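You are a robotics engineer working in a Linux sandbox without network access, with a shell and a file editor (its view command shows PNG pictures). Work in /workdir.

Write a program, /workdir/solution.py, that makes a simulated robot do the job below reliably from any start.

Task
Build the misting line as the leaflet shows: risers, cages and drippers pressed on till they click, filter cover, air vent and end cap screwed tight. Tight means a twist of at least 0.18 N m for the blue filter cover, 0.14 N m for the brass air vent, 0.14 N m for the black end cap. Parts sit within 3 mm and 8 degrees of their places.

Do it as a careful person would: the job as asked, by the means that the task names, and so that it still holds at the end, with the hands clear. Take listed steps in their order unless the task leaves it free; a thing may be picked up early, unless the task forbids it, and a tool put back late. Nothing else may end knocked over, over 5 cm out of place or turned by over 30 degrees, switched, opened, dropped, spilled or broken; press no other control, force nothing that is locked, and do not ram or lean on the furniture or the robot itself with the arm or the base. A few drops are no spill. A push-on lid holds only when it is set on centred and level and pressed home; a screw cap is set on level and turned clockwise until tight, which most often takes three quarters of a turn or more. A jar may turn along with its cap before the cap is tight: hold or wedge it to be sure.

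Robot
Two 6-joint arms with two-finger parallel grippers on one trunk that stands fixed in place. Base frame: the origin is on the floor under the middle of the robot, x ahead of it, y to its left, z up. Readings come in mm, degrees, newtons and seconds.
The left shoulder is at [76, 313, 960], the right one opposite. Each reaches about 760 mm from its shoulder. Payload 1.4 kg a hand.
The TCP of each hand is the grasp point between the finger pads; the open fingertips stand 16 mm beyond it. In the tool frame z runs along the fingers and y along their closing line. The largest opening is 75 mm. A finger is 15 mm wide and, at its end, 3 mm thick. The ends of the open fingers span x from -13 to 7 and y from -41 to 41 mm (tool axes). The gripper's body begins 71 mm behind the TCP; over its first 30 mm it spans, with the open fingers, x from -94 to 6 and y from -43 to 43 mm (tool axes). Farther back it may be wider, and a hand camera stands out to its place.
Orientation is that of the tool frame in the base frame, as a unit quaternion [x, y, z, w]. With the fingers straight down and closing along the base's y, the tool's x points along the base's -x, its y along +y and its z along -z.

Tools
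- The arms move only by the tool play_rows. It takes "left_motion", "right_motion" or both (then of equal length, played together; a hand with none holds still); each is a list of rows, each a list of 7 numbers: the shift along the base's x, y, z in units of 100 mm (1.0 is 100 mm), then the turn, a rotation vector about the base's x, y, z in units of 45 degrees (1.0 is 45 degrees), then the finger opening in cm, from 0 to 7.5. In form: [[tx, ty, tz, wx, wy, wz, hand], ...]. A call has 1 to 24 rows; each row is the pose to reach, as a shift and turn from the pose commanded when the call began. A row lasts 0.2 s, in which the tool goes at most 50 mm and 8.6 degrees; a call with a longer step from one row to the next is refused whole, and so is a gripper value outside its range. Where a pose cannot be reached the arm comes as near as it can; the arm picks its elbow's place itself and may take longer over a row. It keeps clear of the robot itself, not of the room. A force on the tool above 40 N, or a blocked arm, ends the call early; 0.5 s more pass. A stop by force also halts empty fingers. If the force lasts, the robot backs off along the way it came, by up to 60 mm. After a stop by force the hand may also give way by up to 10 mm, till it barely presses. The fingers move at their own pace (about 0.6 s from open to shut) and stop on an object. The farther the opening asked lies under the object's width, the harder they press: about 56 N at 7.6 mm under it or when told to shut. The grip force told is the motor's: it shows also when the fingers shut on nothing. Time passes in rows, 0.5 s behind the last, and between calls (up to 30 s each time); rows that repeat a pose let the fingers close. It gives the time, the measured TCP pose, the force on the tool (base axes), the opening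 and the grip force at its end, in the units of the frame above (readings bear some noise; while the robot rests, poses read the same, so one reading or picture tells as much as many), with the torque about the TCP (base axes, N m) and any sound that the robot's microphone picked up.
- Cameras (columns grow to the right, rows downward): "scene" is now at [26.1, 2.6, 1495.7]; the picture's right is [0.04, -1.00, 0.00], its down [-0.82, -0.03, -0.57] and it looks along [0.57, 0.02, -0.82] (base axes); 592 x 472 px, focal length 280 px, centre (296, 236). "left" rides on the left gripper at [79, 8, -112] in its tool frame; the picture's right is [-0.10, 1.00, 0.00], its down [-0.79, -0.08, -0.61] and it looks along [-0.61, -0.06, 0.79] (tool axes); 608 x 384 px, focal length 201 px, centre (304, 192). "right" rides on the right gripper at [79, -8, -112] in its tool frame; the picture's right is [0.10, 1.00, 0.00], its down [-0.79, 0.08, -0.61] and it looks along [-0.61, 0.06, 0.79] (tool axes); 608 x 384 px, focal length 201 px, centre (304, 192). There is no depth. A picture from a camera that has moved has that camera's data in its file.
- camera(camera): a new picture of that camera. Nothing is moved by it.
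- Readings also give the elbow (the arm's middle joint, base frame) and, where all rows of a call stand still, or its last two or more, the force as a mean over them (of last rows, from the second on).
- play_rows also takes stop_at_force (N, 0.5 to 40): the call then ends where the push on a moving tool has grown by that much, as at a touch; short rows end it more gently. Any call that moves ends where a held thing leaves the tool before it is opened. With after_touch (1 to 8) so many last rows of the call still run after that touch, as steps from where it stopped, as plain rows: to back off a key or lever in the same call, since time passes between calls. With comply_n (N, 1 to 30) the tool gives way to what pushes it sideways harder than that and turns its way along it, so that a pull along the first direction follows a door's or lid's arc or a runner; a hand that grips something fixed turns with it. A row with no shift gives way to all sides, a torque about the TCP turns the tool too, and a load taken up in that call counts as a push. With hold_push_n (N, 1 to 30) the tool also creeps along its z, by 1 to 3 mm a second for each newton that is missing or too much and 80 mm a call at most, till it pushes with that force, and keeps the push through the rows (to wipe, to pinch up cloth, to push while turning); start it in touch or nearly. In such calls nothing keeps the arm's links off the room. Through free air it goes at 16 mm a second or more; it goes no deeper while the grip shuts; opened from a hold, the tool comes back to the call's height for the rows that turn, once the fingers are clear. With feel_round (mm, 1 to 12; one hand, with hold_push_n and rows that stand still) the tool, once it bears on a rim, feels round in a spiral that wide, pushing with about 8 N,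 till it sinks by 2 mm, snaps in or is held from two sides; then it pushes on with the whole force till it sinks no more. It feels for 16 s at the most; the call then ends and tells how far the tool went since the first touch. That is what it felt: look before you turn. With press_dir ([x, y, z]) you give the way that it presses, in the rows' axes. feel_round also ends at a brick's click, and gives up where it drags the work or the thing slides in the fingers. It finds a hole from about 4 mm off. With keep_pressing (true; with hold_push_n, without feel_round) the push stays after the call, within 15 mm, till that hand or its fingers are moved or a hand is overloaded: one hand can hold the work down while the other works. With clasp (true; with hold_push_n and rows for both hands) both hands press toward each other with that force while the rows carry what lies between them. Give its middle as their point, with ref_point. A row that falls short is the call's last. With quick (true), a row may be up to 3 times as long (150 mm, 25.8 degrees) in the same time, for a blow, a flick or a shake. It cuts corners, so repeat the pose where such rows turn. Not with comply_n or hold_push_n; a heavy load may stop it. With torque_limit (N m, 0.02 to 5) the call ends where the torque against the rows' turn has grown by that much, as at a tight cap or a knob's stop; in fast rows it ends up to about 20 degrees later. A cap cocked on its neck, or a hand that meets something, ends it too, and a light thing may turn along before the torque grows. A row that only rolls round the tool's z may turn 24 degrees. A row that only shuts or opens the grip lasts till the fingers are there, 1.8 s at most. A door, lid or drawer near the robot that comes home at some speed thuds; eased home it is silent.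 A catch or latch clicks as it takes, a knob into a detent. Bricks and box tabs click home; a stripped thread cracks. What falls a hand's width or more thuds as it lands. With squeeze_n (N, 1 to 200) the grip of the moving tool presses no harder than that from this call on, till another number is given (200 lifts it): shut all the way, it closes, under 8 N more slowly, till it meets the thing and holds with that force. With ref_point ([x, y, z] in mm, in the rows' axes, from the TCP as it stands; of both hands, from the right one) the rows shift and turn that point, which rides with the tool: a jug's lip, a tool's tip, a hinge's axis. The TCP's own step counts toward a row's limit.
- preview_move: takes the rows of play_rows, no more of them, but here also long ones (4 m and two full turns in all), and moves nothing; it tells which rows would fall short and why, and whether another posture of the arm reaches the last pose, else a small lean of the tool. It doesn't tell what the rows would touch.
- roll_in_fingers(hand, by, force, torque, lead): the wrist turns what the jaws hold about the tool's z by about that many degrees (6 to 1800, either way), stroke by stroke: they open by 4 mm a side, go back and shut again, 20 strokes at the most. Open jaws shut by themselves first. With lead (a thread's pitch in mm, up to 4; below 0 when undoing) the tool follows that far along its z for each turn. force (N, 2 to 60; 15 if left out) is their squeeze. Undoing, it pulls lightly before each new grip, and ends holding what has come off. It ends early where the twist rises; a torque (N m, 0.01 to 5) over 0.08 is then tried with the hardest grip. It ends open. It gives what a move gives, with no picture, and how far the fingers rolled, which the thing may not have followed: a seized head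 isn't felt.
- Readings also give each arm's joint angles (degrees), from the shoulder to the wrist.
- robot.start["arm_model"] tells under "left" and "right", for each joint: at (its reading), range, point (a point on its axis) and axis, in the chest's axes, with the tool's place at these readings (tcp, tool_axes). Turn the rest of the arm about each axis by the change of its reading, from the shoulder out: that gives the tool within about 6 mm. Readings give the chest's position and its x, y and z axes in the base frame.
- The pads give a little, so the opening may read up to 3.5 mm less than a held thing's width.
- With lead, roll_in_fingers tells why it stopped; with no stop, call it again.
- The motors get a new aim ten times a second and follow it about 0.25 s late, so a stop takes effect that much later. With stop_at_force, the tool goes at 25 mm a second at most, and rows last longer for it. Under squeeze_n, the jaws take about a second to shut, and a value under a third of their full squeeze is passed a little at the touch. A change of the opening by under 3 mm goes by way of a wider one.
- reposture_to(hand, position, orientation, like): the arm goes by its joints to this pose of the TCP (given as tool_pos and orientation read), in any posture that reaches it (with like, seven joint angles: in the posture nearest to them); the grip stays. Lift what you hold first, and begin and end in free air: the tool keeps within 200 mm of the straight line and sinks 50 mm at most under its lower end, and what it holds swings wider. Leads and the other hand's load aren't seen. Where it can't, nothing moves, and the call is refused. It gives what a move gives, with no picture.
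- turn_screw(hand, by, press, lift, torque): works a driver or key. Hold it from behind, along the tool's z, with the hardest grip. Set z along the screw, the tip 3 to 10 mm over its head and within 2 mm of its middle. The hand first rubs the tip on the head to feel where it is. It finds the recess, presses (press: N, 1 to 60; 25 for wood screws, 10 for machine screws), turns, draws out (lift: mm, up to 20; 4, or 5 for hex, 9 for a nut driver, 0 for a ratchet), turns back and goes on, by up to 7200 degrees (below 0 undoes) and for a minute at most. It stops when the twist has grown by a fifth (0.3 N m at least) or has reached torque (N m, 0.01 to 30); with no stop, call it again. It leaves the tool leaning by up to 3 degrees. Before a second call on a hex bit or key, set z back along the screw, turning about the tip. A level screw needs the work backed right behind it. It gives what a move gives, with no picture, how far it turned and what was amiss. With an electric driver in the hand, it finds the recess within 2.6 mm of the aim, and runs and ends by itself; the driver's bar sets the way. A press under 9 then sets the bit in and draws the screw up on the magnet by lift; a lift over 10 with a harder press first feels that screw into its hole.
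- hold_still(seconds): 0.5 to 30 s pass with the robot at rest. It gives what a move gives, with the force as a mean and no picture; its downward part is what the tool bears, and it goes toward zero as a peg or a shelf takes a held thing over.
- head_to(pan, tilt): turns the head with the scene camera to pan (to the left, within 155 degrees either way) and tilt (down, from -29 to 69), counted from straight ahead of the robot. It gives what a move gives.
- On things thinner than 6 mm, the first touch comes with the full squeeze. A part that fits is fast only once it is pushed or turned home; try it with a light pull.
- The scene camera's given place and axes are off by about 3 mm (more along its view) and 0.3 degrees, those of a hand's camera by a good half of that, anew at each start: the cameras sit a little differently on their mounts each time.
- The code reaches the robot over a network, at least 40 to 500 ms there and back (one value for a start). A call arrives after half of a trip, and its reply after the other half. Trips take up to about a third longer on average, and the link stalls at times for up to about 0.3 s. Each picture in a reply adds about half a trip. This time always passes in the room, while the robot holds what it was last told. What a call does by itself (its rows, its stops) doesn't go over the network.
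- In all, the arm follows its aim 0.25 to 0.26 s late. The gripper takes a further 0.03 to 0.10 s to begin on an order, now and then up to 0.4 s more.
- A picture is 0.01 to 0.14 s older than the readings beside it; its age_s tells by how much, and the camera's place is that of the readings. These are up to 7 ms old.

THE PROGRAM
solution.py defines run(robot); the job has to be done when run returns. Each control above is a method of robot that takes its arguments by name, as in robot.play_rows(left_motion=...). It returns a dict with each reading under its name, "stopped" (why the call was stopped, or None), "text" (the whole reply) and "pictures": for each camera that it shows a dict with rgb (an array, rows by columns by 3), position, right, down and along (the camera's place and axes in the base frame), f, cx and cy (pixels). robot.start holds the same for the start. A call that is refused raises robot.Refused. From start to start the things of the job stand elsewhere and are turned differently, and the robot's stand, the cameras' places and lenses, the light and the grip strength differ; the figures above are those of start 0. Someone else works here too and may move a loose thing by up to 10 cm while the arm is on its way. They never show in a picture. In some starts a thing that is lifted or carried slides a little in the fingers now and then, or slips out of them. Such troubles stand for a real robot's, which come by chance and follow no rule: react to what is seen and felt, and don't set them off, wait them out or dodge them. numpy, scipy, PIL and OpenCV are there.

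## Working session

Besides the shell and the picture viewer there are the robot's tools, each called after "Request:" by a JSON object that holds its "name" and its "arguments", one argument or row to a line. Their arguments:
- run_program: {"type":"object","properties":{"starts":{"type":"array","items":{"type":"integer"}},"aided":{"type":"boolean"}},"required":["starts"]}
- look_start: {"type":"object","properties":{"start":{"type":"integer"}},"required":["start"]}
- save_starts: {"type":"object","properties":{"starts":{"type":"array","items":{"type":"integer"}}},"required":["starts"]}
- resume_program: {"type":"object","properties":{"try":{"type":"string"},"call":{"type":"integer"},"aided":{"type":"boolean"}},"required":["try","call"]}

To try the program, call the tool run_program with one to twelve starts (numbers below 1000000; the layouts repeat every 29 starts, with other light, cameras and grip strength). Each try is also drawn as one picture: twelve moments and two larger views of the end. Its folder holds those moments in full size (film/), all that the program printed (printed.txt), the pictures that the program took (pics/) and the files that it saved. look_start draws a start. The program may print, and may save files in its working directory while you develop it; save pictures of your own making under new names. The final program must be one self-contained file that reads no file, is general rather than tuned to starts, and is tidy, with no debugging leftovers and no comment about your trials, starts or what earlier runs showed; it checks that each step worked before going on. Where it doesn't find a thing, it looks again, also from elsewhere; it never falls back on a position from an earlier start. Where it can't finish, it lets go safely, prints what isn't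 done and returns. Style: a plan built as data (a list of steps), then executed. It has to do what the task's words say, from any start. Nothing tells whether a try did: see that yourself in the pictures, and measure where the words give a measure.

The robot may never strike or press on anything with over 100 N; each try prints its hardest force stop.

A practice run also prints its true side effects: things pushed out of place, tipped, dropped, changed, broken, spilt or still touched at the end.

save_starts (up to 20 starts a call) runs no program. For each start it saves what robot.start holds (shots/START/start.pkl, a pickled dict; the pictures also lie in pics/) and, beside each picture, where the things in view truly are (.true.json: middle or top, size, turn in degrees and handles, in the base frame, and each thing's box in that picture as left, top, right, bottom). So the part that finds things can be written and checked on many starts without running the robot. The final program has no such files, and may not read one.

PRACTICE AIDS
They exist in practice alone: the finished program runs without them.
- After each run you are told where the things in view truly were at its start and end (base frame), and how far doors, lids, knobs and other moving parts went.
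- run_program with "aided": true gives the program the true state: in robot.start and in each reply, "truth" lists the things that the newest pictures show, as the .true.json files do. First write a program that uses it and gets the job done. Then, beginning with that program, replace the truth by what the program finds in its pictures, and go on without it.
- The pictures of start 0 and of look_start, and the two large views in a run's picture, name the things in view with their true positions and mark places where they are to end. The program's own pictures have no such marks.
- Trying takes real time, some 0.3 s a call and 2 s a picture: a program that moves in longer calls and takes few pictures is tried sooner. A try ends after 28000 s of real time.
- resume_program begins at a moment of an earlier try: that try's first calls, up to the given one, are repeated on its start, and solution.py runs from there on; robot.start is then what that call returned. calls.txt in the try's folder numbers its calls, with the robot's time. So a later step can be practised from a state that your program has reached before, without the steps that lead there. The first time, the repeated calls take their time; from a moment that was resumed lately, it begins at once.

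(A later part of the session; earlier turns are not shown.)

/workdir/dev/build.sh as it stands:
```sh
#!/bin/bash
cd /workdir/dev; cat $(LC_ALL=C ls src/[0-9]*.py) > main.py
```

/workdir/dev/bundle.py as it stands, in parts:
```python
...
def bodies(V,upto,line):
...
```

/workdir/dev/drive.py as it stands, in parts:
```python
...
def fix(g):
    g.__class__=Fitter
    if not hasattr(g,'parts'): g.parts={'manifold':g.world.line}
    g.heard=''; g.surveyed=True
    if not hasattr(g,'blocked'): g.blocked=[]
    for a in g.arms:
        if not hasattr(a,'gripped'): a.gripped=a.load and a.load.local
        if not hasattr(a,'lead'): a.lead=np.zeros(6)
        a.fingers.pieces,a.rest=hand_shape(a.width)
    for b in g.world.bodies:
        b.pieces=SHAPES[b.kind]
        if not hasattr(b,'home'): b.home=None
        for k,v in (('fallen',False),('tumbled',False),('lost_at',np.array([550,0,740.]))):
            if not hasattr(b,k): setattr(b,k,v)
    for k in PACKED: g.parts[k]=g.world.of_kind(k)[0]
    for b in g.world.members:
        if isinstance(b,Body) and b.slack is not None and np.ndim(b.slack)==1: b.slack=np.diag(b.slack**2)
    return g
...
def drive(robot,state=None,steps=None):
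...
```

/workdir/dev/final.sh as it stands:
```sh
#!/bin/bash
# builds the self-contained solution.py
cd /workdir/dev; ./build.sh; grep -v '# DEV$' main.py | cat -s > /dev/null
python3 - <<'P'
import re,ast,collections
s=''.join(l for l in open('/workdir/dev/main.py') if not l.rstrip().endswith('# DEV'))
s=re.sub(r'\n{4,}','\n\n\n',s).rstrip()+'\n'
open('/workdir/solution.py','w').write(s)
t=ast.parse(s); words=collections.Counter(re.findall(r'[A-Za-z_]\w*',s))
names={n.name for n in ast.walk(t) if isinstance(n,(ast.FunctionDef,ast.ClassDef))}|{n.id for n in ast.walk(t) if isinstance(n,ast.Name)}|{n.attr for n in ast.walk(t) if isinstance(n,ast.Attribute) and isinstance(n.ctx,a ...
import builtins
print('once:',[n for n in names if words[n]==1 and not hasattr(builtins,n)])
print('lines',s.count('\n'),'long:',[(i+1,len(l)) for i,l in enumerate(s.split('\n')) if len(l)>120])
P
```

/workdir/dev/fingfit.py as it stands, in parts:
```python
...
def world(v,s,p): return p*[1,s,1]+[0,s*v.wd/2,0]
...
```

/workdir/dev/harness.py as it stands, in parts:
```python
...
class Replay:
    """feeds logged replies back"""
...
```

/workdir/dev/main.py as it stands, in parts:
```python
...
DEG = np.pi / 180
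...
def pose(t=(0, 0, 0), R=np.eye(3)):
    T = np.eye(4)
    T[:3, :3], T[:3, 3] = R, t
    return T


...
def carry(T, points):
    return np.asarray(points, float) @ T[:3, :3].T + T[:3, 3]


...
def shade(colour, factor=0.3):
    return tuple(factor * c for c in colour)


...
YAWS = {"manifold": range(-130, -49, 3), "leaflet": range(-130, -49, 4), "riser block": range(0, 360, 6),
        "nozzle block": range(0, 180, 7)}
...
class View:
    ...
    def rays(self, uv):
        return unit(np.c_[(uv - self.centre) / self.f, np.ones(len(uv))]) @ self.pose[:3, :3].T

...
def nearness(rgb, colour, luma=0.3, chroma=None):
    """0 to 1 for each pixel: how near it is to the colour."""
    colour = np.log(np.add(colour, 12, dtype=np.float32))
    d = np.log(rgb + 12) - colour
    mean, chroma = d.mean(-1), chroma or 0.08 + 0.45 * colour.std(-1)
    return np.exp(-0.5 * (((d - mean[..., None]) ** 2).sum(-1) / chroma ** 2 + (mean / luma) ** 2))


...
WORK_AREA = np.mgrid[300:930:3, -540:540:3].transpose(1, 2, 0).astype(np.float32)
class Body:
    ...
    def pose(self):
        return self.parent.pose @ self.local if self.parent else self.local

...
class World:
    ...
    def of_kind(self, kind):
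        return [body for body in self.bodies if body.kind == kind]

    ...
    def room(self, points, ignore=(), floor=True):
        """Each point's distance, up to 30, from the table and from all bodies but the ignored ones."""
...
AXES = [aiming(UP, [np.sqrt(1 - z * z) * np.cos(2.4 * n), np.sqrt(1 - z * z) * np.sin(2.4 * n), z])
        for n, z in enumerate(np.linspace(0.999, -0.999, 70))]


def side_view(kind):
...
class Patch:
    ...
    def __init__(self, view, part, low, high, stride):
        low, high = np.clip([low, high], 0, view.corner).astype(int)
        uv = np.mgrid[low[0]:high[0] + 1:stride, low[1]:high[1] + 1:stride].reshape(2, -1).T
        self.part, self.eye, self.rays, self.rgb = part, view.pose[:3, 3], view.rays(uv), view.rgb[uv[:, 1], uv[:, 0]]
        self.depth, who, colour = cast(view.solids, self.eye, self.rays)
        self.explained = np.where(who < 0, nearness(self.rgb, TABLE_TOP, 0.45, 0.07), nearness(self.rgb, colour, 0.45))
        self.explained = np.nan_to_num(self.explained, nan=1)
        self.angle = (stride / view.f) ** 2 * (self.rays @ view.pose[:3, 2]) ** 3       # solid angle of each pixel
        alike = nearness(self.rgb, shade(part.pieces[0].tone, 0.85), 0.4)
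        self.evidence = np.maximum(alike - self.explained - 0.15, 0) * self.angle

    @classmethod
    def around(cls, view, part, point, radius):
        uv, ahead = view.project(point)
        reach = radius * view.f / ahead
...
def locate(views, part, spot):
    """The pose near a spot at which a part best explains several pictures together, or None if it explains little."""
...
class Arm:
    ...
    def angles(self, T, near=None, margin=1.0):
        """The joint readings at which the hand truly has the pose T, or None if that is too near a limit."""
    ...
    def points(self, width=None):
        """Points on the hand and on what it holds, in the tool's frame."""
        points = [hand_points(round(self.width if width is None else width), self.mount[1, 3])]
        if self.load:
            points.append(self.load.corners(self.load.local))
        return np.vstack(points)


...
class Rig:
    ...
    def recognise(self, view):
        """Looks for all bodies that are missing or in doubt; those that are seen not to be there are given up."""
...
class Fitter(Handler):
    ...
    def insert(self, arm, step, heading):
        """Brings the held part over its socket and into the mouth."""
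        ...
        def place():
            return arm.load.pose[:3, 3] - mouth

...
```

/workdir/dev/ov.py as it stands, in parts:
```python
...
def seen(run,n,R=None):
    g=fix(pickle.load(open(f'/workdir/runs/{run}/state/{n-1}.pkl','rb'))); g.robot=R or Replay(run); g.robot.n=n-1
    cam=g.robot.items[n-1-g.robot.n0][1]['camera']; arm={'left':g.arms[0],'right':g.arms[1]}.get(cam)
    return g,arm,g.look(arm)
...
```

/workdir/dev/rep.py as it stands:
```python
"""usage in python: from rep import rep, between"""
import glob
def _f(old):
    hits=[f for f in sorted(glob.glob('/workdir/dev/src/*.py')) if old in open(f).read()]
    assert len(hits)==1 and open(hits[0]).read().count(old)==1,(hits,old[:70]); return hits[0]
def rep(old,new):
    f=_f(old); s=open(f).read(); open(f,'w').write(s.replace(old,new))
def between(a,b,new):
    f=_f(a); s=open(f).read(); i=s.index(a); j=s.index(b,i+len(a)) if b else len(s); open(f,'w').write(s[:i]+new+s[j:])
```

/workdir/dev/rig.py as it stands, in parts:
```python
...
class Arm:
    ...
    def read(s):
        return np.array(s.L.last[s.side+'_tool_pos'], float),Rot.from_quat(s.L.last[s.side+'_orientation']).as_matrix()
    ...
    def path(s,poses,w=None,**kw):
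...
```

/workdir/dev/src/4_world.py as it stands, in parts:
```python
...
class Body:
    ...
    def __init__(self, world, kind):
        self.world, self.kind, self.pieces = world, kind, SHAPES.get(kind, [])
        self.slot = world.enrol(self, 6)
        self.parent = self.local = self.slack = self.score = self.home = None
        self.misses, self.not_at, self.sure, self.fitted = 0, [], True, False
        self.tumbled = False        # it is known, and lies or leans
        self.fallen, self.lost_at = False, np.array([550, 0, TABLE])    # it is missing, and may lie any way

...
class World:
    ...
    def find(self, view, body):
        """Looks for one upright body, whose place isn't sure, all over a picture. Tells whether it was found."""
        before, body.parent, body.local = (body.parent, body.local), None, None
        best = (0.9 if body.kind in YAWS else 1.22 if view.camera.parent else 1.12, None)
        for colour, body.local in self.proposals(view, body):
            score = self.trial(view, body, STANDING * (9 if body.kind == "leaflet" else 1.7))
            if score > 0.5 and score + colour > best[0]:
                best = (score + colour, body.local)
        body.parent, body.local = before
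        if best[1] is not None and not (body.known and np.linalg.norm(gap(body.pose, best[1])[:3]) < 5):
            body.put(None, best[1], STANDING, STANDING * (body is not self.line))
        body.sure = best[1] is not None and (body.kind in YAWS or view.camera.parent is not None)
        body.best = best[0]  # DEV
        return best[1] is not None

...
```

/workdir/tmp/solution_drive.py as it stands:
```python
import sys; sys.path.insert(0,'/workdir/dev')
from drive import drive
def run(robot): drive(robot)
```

```bash
cd /workdir/dev; python3 - <<'P'
from rep import rep
rep('''        for spot in body.not_at:
''','''        for spot in () if view.camera.parent else body.not_at:      # where the head's camera was misled before
''')
rep('''            part.fallen = not (part.known or part.fallen)
''','''            part.fallen, part.not_at = not (part.known or part.fallen), []
''')
rep('''        loose = [body for body in world.bodies if not (body.fitted or body.held or body is world.line and body.known)
''','''        large = ("manifold", "leaflet") if view.camera.parent else ("manifold",)
        loose = [body for body in world.bodies if not (body.fitted or body.held or body.kind in large and body.known)
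''')
rep('''STIFFNESS = np.array([80, 80, 80, 10, 10, 10])      # N m per radian
''','''STIFFNESS = np.array([80, 80, 80, 10, 10, 10])      # N m per radian
STRETCHED, BENT = 22 * DEG, 42 * DEG        # the elbow's angle where reach ends, and with reach to spare
''')
rep('''            low, high = self.chain.limits.T + margin * np.radians([[3, 3, 18, 3, 8, 3], [-3, -3, -3, -3, -8, -3]])
            if (q > low).all() and (q < high).all():
''','''            low, high = self.chain.limits.T + margin * np.radians([[3, 3, 3, 3, 8, 3], [-3, -3, -3, -3, -8, -3]])
            if (q > low).all() and (q < high).all() and (margin < 0 or q[2] > STRETCHED + margin * 6 * DEG):
''')
rep('''                if arm.angles(at) is not None and self.world.room(carry(at, arm.points()), [arm.load]).min() > 28:
''','''                q = arm.angles(at)
                if q is not None and q[2] > BENT and self.world.room(carry(at, arm.points()), [arm.load]).min() > 28:
''')
rep('''[cap], 12, 42 * DEG)''','''[cap], 12, BENT)''')
rep('''        self.evidence = np.maximum(alike - self.explained - 0.15, 0) * self.angle
''','''        at_hand = self.eye[0] + self.rays[:, 0] * self.depth < WORK_AREA[-1, 0, 0]
        self.evidence = np.maximum(alike - self.explained - 0.15, 0) * self.angle * at_hand
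''')
P
./build.sh; cat > ../tmp/cagex.py <<'P'
import sys; sys.path.insert(0,'/workdir/dev')
from ov import *
for run,ns in (('045_start3018',(9,11,13,15,1088,1096,1100,1104)),('039_start2032',(7,9,11,13,15,17))):
  R=Replay(run)
  for n in ns:
    try: g,arm,v=seen(run,n,R)
    except Exception as e: print(n,e); continue
    w=g.world; g.recognise(v)
    print(run,n,arm and arm.side,[(b.known and b.pose[:2,3].round().tolist(),b.sure,round(getattr(b,'best',0),2)) for b in w.of_kind('cage') if not b.fitted])
R=Replay('045_start3018'); V=[]
for n in (1098,1100,1102,1104): g,arm,v=seen('045_start3018',n,R); V.append(v)
b=[c for c in g.world.of_kind('cage') if not c.fitted][0]
T=locate(V,b,np.array([772.2,-279.5,760.9])); print(T is not None,b.dbg[0][:3,2:].T,b.dbg[1:])
P
python3 ../tmp/cagex.py; sed -n 6,18p ../runs/045_start3018/calls.txt
```

```text
9 [Errno 2] No such file or directory: '/workdir/runs/045_start3018/state/8.pkl'
11 [Errno 2] No such file or directory: '/workdir/runs/045_start3018/state/10.pkl'
045_start3018 13 right [([394.0, -189.0], True, 1.36), ([566.0, -302.0], True, 1.33), ([774.0, -283.0], True, 1.29)]
045_start3018 15 right [([394.0, -189.0], True, 1.36), ([567.0, -302.0], True, 1.33), ([775.0, -284.0], True, 1.29)]
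045_start3018 1088 right [([772.0, -283.0], True, 1.24)]
045_start3018 1096 right [([772.0, -283.0], True, 1.24)]
045_start3018 1100 right [(False, False, 1.22)]
045_start3018 1104 right [(False, False, 1.22)]
7 [Errno 2] No such file or directory: '/workdir/runs/039_start2032/state/6.pkl'
9 [Errno 2] No such file or directory: '/workdir/runs/039_start2032/state/8.pkl'
11 [Errno 2] No such file or directory: '/workdir/runs/039_start2032/state/10.pkl'
039_start2032 13 right [([400.0, -187.0], True, 1.39), ([572.0, -300.0], True, 1.38), ([780.0, -282.0], True, 1.28)]
039_start2032 15 right [([401.0, -187.0], True, 1.39), ([574.0, -300.0], True, 1.38), (False, False, 1.22)]
039_start2032 17 right [([401.0, -187.0], True, 1.39), ([574.0, -300.0], True, 1.38), (False, False, 1.22)]
False [[  -0.61   -0.08   -0.79]
 [ 779.65 -285.46  780.42]] (-0.08680697935760688, 1.1768439507237476, -0.2716745901789711)
6 18.6 s camera
7 22.9 s play_rows
8 23.1 s camera
9 27.1 s play_rows
10 27.5 s camera
11 32.9 s play_rows
12 36.8 s play_rows
13 37.1 s camera
14 40.3 s play_rows
15 40.6 s camera
16 44.3 s play_rows
17 44.5 s camera
18 50.4 s play_rows
```

```bash
cd /workdir/dev; grep -n "\.range" src/*.py; cat > ../tmp/cagey.py <<'P'
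import sys; sys.path.insert(0,'/workdir/dev')
from ov import *
R=Replay('045_start3018')
for ns in ((1100,1102,1104),(1207,1209,1211),(1203,1205)):
  V=[]
  try:
    for n in ns: g,arm,v=seen('045_start3018',n,R); V.append(v)
  except Exception as e: print(e); continue
  b=[c for c in g.world.of_kind('cage') if not c.fitted][0]
  for lim in (930,1100,1e5):
    main.WORK_AREA[-1,0,0]=lim
    T=locate(V,b,np.array([772.2,-279.5,760.9])); print(ns,lim,T is not None,b.dbg[0][:3,2],b.dbg[0][:3,3],np.array(b.dbg[1:]))
P
python3 ../tmp/cagey.py; cat tdrop.py | head -40
```

```text
src/4_world.py:113:        self.line, self.range = self.bodies[0], 220
src/4_world.py:218:            allowed = (np.abs(place[..., 0] - 200) < self.range + 180) & (place[..., 1] < self.range)
(1100, 1102, 1104) 930 False [-0.53 -0.36 -0.76] [ 827.69 -266.2   786.79] [0.08 0.64 0.09]
(1100, 1102, 1104) 1100 True [-0.86 -0.48  0.17] [ 845.52 -297.29  830.44] [0.58 1.88 0.57]
(1100, 1102, 1104) 100000.0 False [-0.92 -0.39 -0.09] [ 855.39 -309.89  838.51] [0.6  1.91 0.25]
(1207, 1209, 1211) 930 False [-0.69  0.11 -0.72] [ 781.34 -285.57  778.66] [-0.16  1.29 -0.51]
(1207, 1209, 1211) 1100 True [-0.92 -0.38 -0.11] [ 870.84 -276.49  830.39] [0.56 1.9  0.65]
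(1207, 1209, 1211) 100000.0 False [-0.91 -0.36 -0.19] [ 868.14 -278.18  833.99] [0.57 1.92 0.26]
(1203, 1205) 930 False [0.17 0.02 0.99] [ 818.45 -281.19  747.51] [0.26 1.71 0.82]
(1203, 1205) 1100 False [0.17 0.02 0.99] [ 818.45 -281.19  747.51] [0.26 1.71 0.76]
(1203, 1205) 100000.0 False [0.17 0.02 0.99] [ 818.45 -281.19  747.51] [0.26 1.71 0.76]
"""tdrop.py run.. : finds the dropped part in the picture taken after each drop; caches the tried candidates"""
import sys; sys.path.insert(0,'/workdir/dev'); sys.path.insert(0,'/workdir/tmp')
from ov import *
from drops import truths
from tfind import NAMES
def cases(s):
    run=f'034_start{s}'; R=Replay(run); st,T=truths(run); L=looks(run)
    for l in open(f'/workdir/runs/{run}/log.txt'):
        m=re.match(r'\s*\[(\d+)\] DROP kind=(.*?) at=\[(.*?)\] k=(\S+)',l)
        if not m: continue
        n,kind,at=int(m[1]),m[2],np.array(m[3].split(),float); name=NAMES.get(kind,kind)
        before=[t for i,c,ts in T if i<n-12 for t in ts if t['name']==name]
        after=[t for i,c,ts in T if i>n for t in ts if t['name']==name]
        new=[t for t in after if all(np.linalg.norm(np.subtract(t['centre'],b['centre']))>7 or abs(t['tilt']-b['tilt'])>20 for b in before)]
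        yield run,R,next(i for i in L if i>n),kind,at,(new[0] if new else None)
def add(g,kind):
    b=Body(g.world,kind); b.astray=True; g.world.bodies.append(b); return b
def crop(g,v,c,h=45,size=150):
    c=np.clip(c,h,v.corner-h); sc=size/2/h; box=[c[0]-h,c[1]-h,c[0]+h,c[1]+h]
    return cv2.resize(draw(g.world,v,sc*2,box),(size,size),interpolation=cv2.INTER_AREA)
if __name__=='__main__':
  for s in sys.argv[1:]:
    ims=[]; out=[]
    for run,R,n,kind,at,t in cases(s):
        g,arm,v=seen(run,n,R); b=add(g,kind); t0=time.time(); ok=g.world.find(v,b); dt=time.time()-t0
        tr=sorted(g.world.tried,key=lambda x:-x[0]-x[1]); h=height_of(kind)/2
        txt=f'{s} {kind:12s} {dt:4.1f}s '+(f"true t{t['tilt']} z{t['centre'][2]-740:.0f} {'' if v.shows(np.array([t['centre']])) else 'OUT'}" if t else 'true ?').ljust(20)
        shown=[]
        for sc,co,T in tr:
            if all(np.linalg.norm(carry(T,UP*h)-carry(S,UP*h))>8 or T[:3,2]@S[:3,2]<.9 for S in shown) and len(shown)<3:
                shown.append(T); txt+=f' | {sc:.2f}+{co:.2f} t{np.degrees(np.arccos(np.clip(T[2,2],-1,1))):.0f} z{carry(T,UP*h)[2]-740:.0f}'+(f" e{np.linalg.norm(carry(T,UP*h)-t['centre']):.0f}" if t else '')
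        print(txt,'' if ok else 'NONE',flush=True)
        c=v.project(np.array([b.middle() if ok else t['centre'] if t else np.r_[at[:2],750]]))[0][0]
        ims.append(crop(g,v,c,50 if kind in('cover','screen','green riser') else 32))
    while len(ims)<10: ims.append(0*ims[0])
    np.save(f'/workdir/tmp/td{s}.npy',np.hstack(ims))
```

```bash
cd /workdir/dev; python3 - <<'P'
from rep import rep
rep('''        self.explained = np.nan_to_num(self.explained, nan=1)
        self.angle = (stride / view.f) ** 2 * (self.rays @ view.pose[:3, 2]) ** 3       # solid angle of each pixel
        alike = nearness(self.rgb, shade(part.pieces[0].tone, 0.85), 0.4)
        at_hand = self.eye[0] + self.rays[:, 0] * self.depth < WORK_AREA[-1, 0, 0]
        self.evidence = np.maximum(alike - self.explained - 0.15, 0) * self.angle * at_hand
''','''        alike = nearness(self.rgb, shade(part.pieces[0].tone, 0.85), 0.4)
        background = self.eye[0] + self.rays[:, 0] * self.depth > BACKGROUND
        self.explained = np.maximum(np.nan_to_num(self.explained, nan=1), alike * background)
        self.angle = (stride / view.f) ** 2 * (self.rays @ view.pose[:3, 2]) ** 3       # solid angle of each pixel
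        self.evidence = np.maximum(alike - self.explained - 0.15, 0) * self.angle
''')
rep('''        for n, z in enumerate(np.linspace(0.999, -0.999, 70))]
''','''        for n, z in enumerate(np.linspace(0.999, -0.999, 70))]
BACKGROUND = 950        # what lies farther ahead may have any colour
''')
rep('''        self.line, self.range = self.bodies[0], 220
''','''        self.line = self.bodies[0]
''')
rep('''< self.range + 180) & (place[..., 1] < self.range)''','''< 400) & (place[..., 1] < 260)''')
rep('''        self.misses, self.not_at, self.sure, self.fitted = 0, [], True, False
''','''        self.misses, self.not_at, self.sure, self.fitted = 0, [], True, False
        self.leeway = 0             # how much less of a likeness will do, after searches in vain
''')
rep('''        best = (0.9 if body.kind in YAWS else 1.22 if view.camera.parent else 1.12, None)
''','''        best = ((0.9 if body.kind in YAWS else 1.22 if view.camera.parent else 1.12) - body.leeway, None)
''')
rep('''            part.fallen, part.not_at = not (part.known or part.fallen), []
''','''            part.fallen, part.not_at = not (part.known or part.fallen), []
            part.leeway = 0 if part.known else min(part.leeway + 0.025, 0.12)
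''')
s=open('drive.py').read()
open('drive.py','w').write(s.replace("(('fallen',False),","(('leeway',0),('fallen',False),"))
P
./build.sh; sed -i 's/for lim in (930,1100,1e5):/for lim in (950,):/; s/main.WORK_AREA\[-1,0,0\]=lim/pass/' ../tmp/cagey.py; python3 ../tmp/cagey.py; grep -n "260" src/4_world.py; cat tsurvey.py | head -30
```

```text
(1100, 1102, 1104) 950 False [-0.44  0.11 -0.89] [ 834.8  -282.31  787.37] [-0.07  1.13 -0.12]
(1207, 1209, 1211) 950 False [-0.68  0.12 -0.72] [ 780.6  -285.52  778.97] [-0.14  1.25 -0.43]
(1203, 1205) 950 False [0.16 0.03 0.99] [ 818.08 -281.45  747.85] [0.26 1.73 0.76]
219:            allowed = (np.abs(place[..., 0] - 200) < 400) & (place[..., 1] < 260)
from harness import *
from tfind import *
run=sys.argv[1]; r=Replay(run); g=Rig(r); ims=[]; k=int(run.split('start')[1])%29
truth=[t for c in('scene','left','right') for t in json.load(open(f'/workdir/shots/{k}/pics/000_{c}.true.json'))['things']]
for nm,kw,rep in r.items:
    if nm=='camera':
        r.n+=0; t0=time.time(); v=g.look({'left':g.arms[0],'right':g.arms[1]}.get(kw['camera'])); t1=time.time()
        sc=' '.join(f'{b.kind[:3]}{b.score*100:.0f}' for b in g.world.bodies if b.score is not None)
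        old=[b for b in g.world.bodies if b.known and not b.misses]
        g.recognise(v); print(r.n,kw['camera'],f'{t1-t0:.1f}s {time.time()-t1:.1f}s',sc,'\n    new',[(b.kind,*b.pose[:2,3].round().astype(int),round(b.best,2)) for b in g.world.bodies if b.known and b not in old and b.parent is None],'missing',[b.kind for b in g.world.bodies if not b.known])
        ims.append(draw(g.world,v,2)[100:768,:1184] if kw['camera']!='scene' else draw(g.world,v,2)[50:718,:1184])
    elif nm=='head_to': g.turn_head(**kw)
    else: g.call(nm,**kw)
if len(ims)%2: ims.append(0*ims[0])
im=Image.fromarray(np.vstack([np.hstack(ims[i:i+2]) for i in range(0,len(ims),2)])); im.resize((im.width*3//4,im.height*3//4),Image.LANCZOS).save('/workdir/tmp/a.png')
```

```bash
cd /workdir/dev; python3 - <<'P'
from rep import rep
rep('''(place[..., 1] < 260)''','''(place[..., 1] < 220)''')
P
./build.sh; cd ..; cat > solution.py <<'P'
import sys; sys.path.insert(0,'/workdir/dev')
from drive import drive
def run(robot): drive(robot, state=('045_start3018',1066), steps=['blue cage'])
P
rm -rf runs/0[0-2]?_*/state runs/03[0-3]_*/state; df -h /workdir | tail -1
```

```text
/dev/vda        252G   28G   54G  34% /
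```

Request:
{"name": "resume_program", "arguments": {
  "try": "045_start3018",
  "call": 1066
}}

```text
start 3018: the program ran to its end; ended at 2304 s after 74 calls; force stops 0; side effects: none; picture: runs/046_start3018/film.png
truly, at the start (base frame, mm): orange nozzle middle [503.0, -115.0, 768.0], turned -66.0 degrees; white spinner middle [416.0, 104.0, 745.0], turned -100.0 degrees; orange nozzle middle [520.0, -154.0, 768.0], turned -66.0 degrees; white spinner middle [417.0, 42.0, 745.0], turned -86.0 degrees; orange nozzle middle [537.0, -193.0, 768.0], turned -66.0 degrees; white spinner middle [482.0, -48.0, 745.0], turned -115.0 degrees; filter screen middle [551.0, 381.0, 775.0], turned -98.0 degrees; rubber seal middle [458.0, 277.0, 758.0], turned -130.0 degrees; green riser middle [507.0, 98.0, 790.0], turned -78.0 degrees; grey cage middle [400.0, -185.0, 761.0], turned -94.0 degrees; yellow riser middle [488.0, 186.0, 790.0], turned -78.0 degrees; grey cage middle [573.0, -298.0, 761.0], turned -58.0 degrees; blue riser middle [497.0, 142.0, 790.0], turned -78.0 degrees; grey cage middle [780.0, -278.0, 761.0], turned -100.0 degrees; red dripper middle [517.0, 54.0, 764.0], turned -78.0 degrees; red dripper middle [526.0, 10.0, 764.0], turned -78.0 degrees
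truly, at the end (base frame, mm): orange nozzle middle [625.0, 100.0, 881.0], turned -43.0 degrees; white spinner middle [626.0, 40.0, 892.0], turned -96.0 degrees; orange nozzle middle [625.0, 40.0, 881.0], turned -45.0 degrees; white spinner middle [626.0, 99.0, 892.0], turned -70.0 degrees; orange nozzle middle [626.0, -20.0, 881.0], turned -50.0 degrees; white spinner middle [625.0, -20.0, 892.0], turned -116.0 degrees; rubber seal middle [625.0, 230.0, 797.0], turned -133.0 degrees; green riser middle [625.0, 100.0, 833.0], turned -73.0 degrees; grey cage middle [625.0, 100.0, 888.0], turned -58.0 degrees; yellow riser middle [625.0, 40.0, 833.0], turned -88.0 degrees; grey cage middle [625.0, 40.0, 888.0], turned -27.0 degrees; blue riser middle [625.0, -20.0, 833.0], turned -98.0 degrees; grey cage middle [625.0, -20.0, 888.0], turned -75.0 degrees; red dripper middle [625.0, -115.0, 807.0], turned -111.0 degrees; red dripper middle [625.0, -73.0, 807.0], turned -89.0 degrees; blue filter cover middle [625.0, 230.0, 839.0], turned -78.0 degrees
```

```bash
cd /workdir/dev; ./final.sh; cp ../solution.py ../tmp/final_v4.py; cp ../tmp/solution_drive.py ../solution.py
```

```text
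once: []
lines 2005 long: []
```

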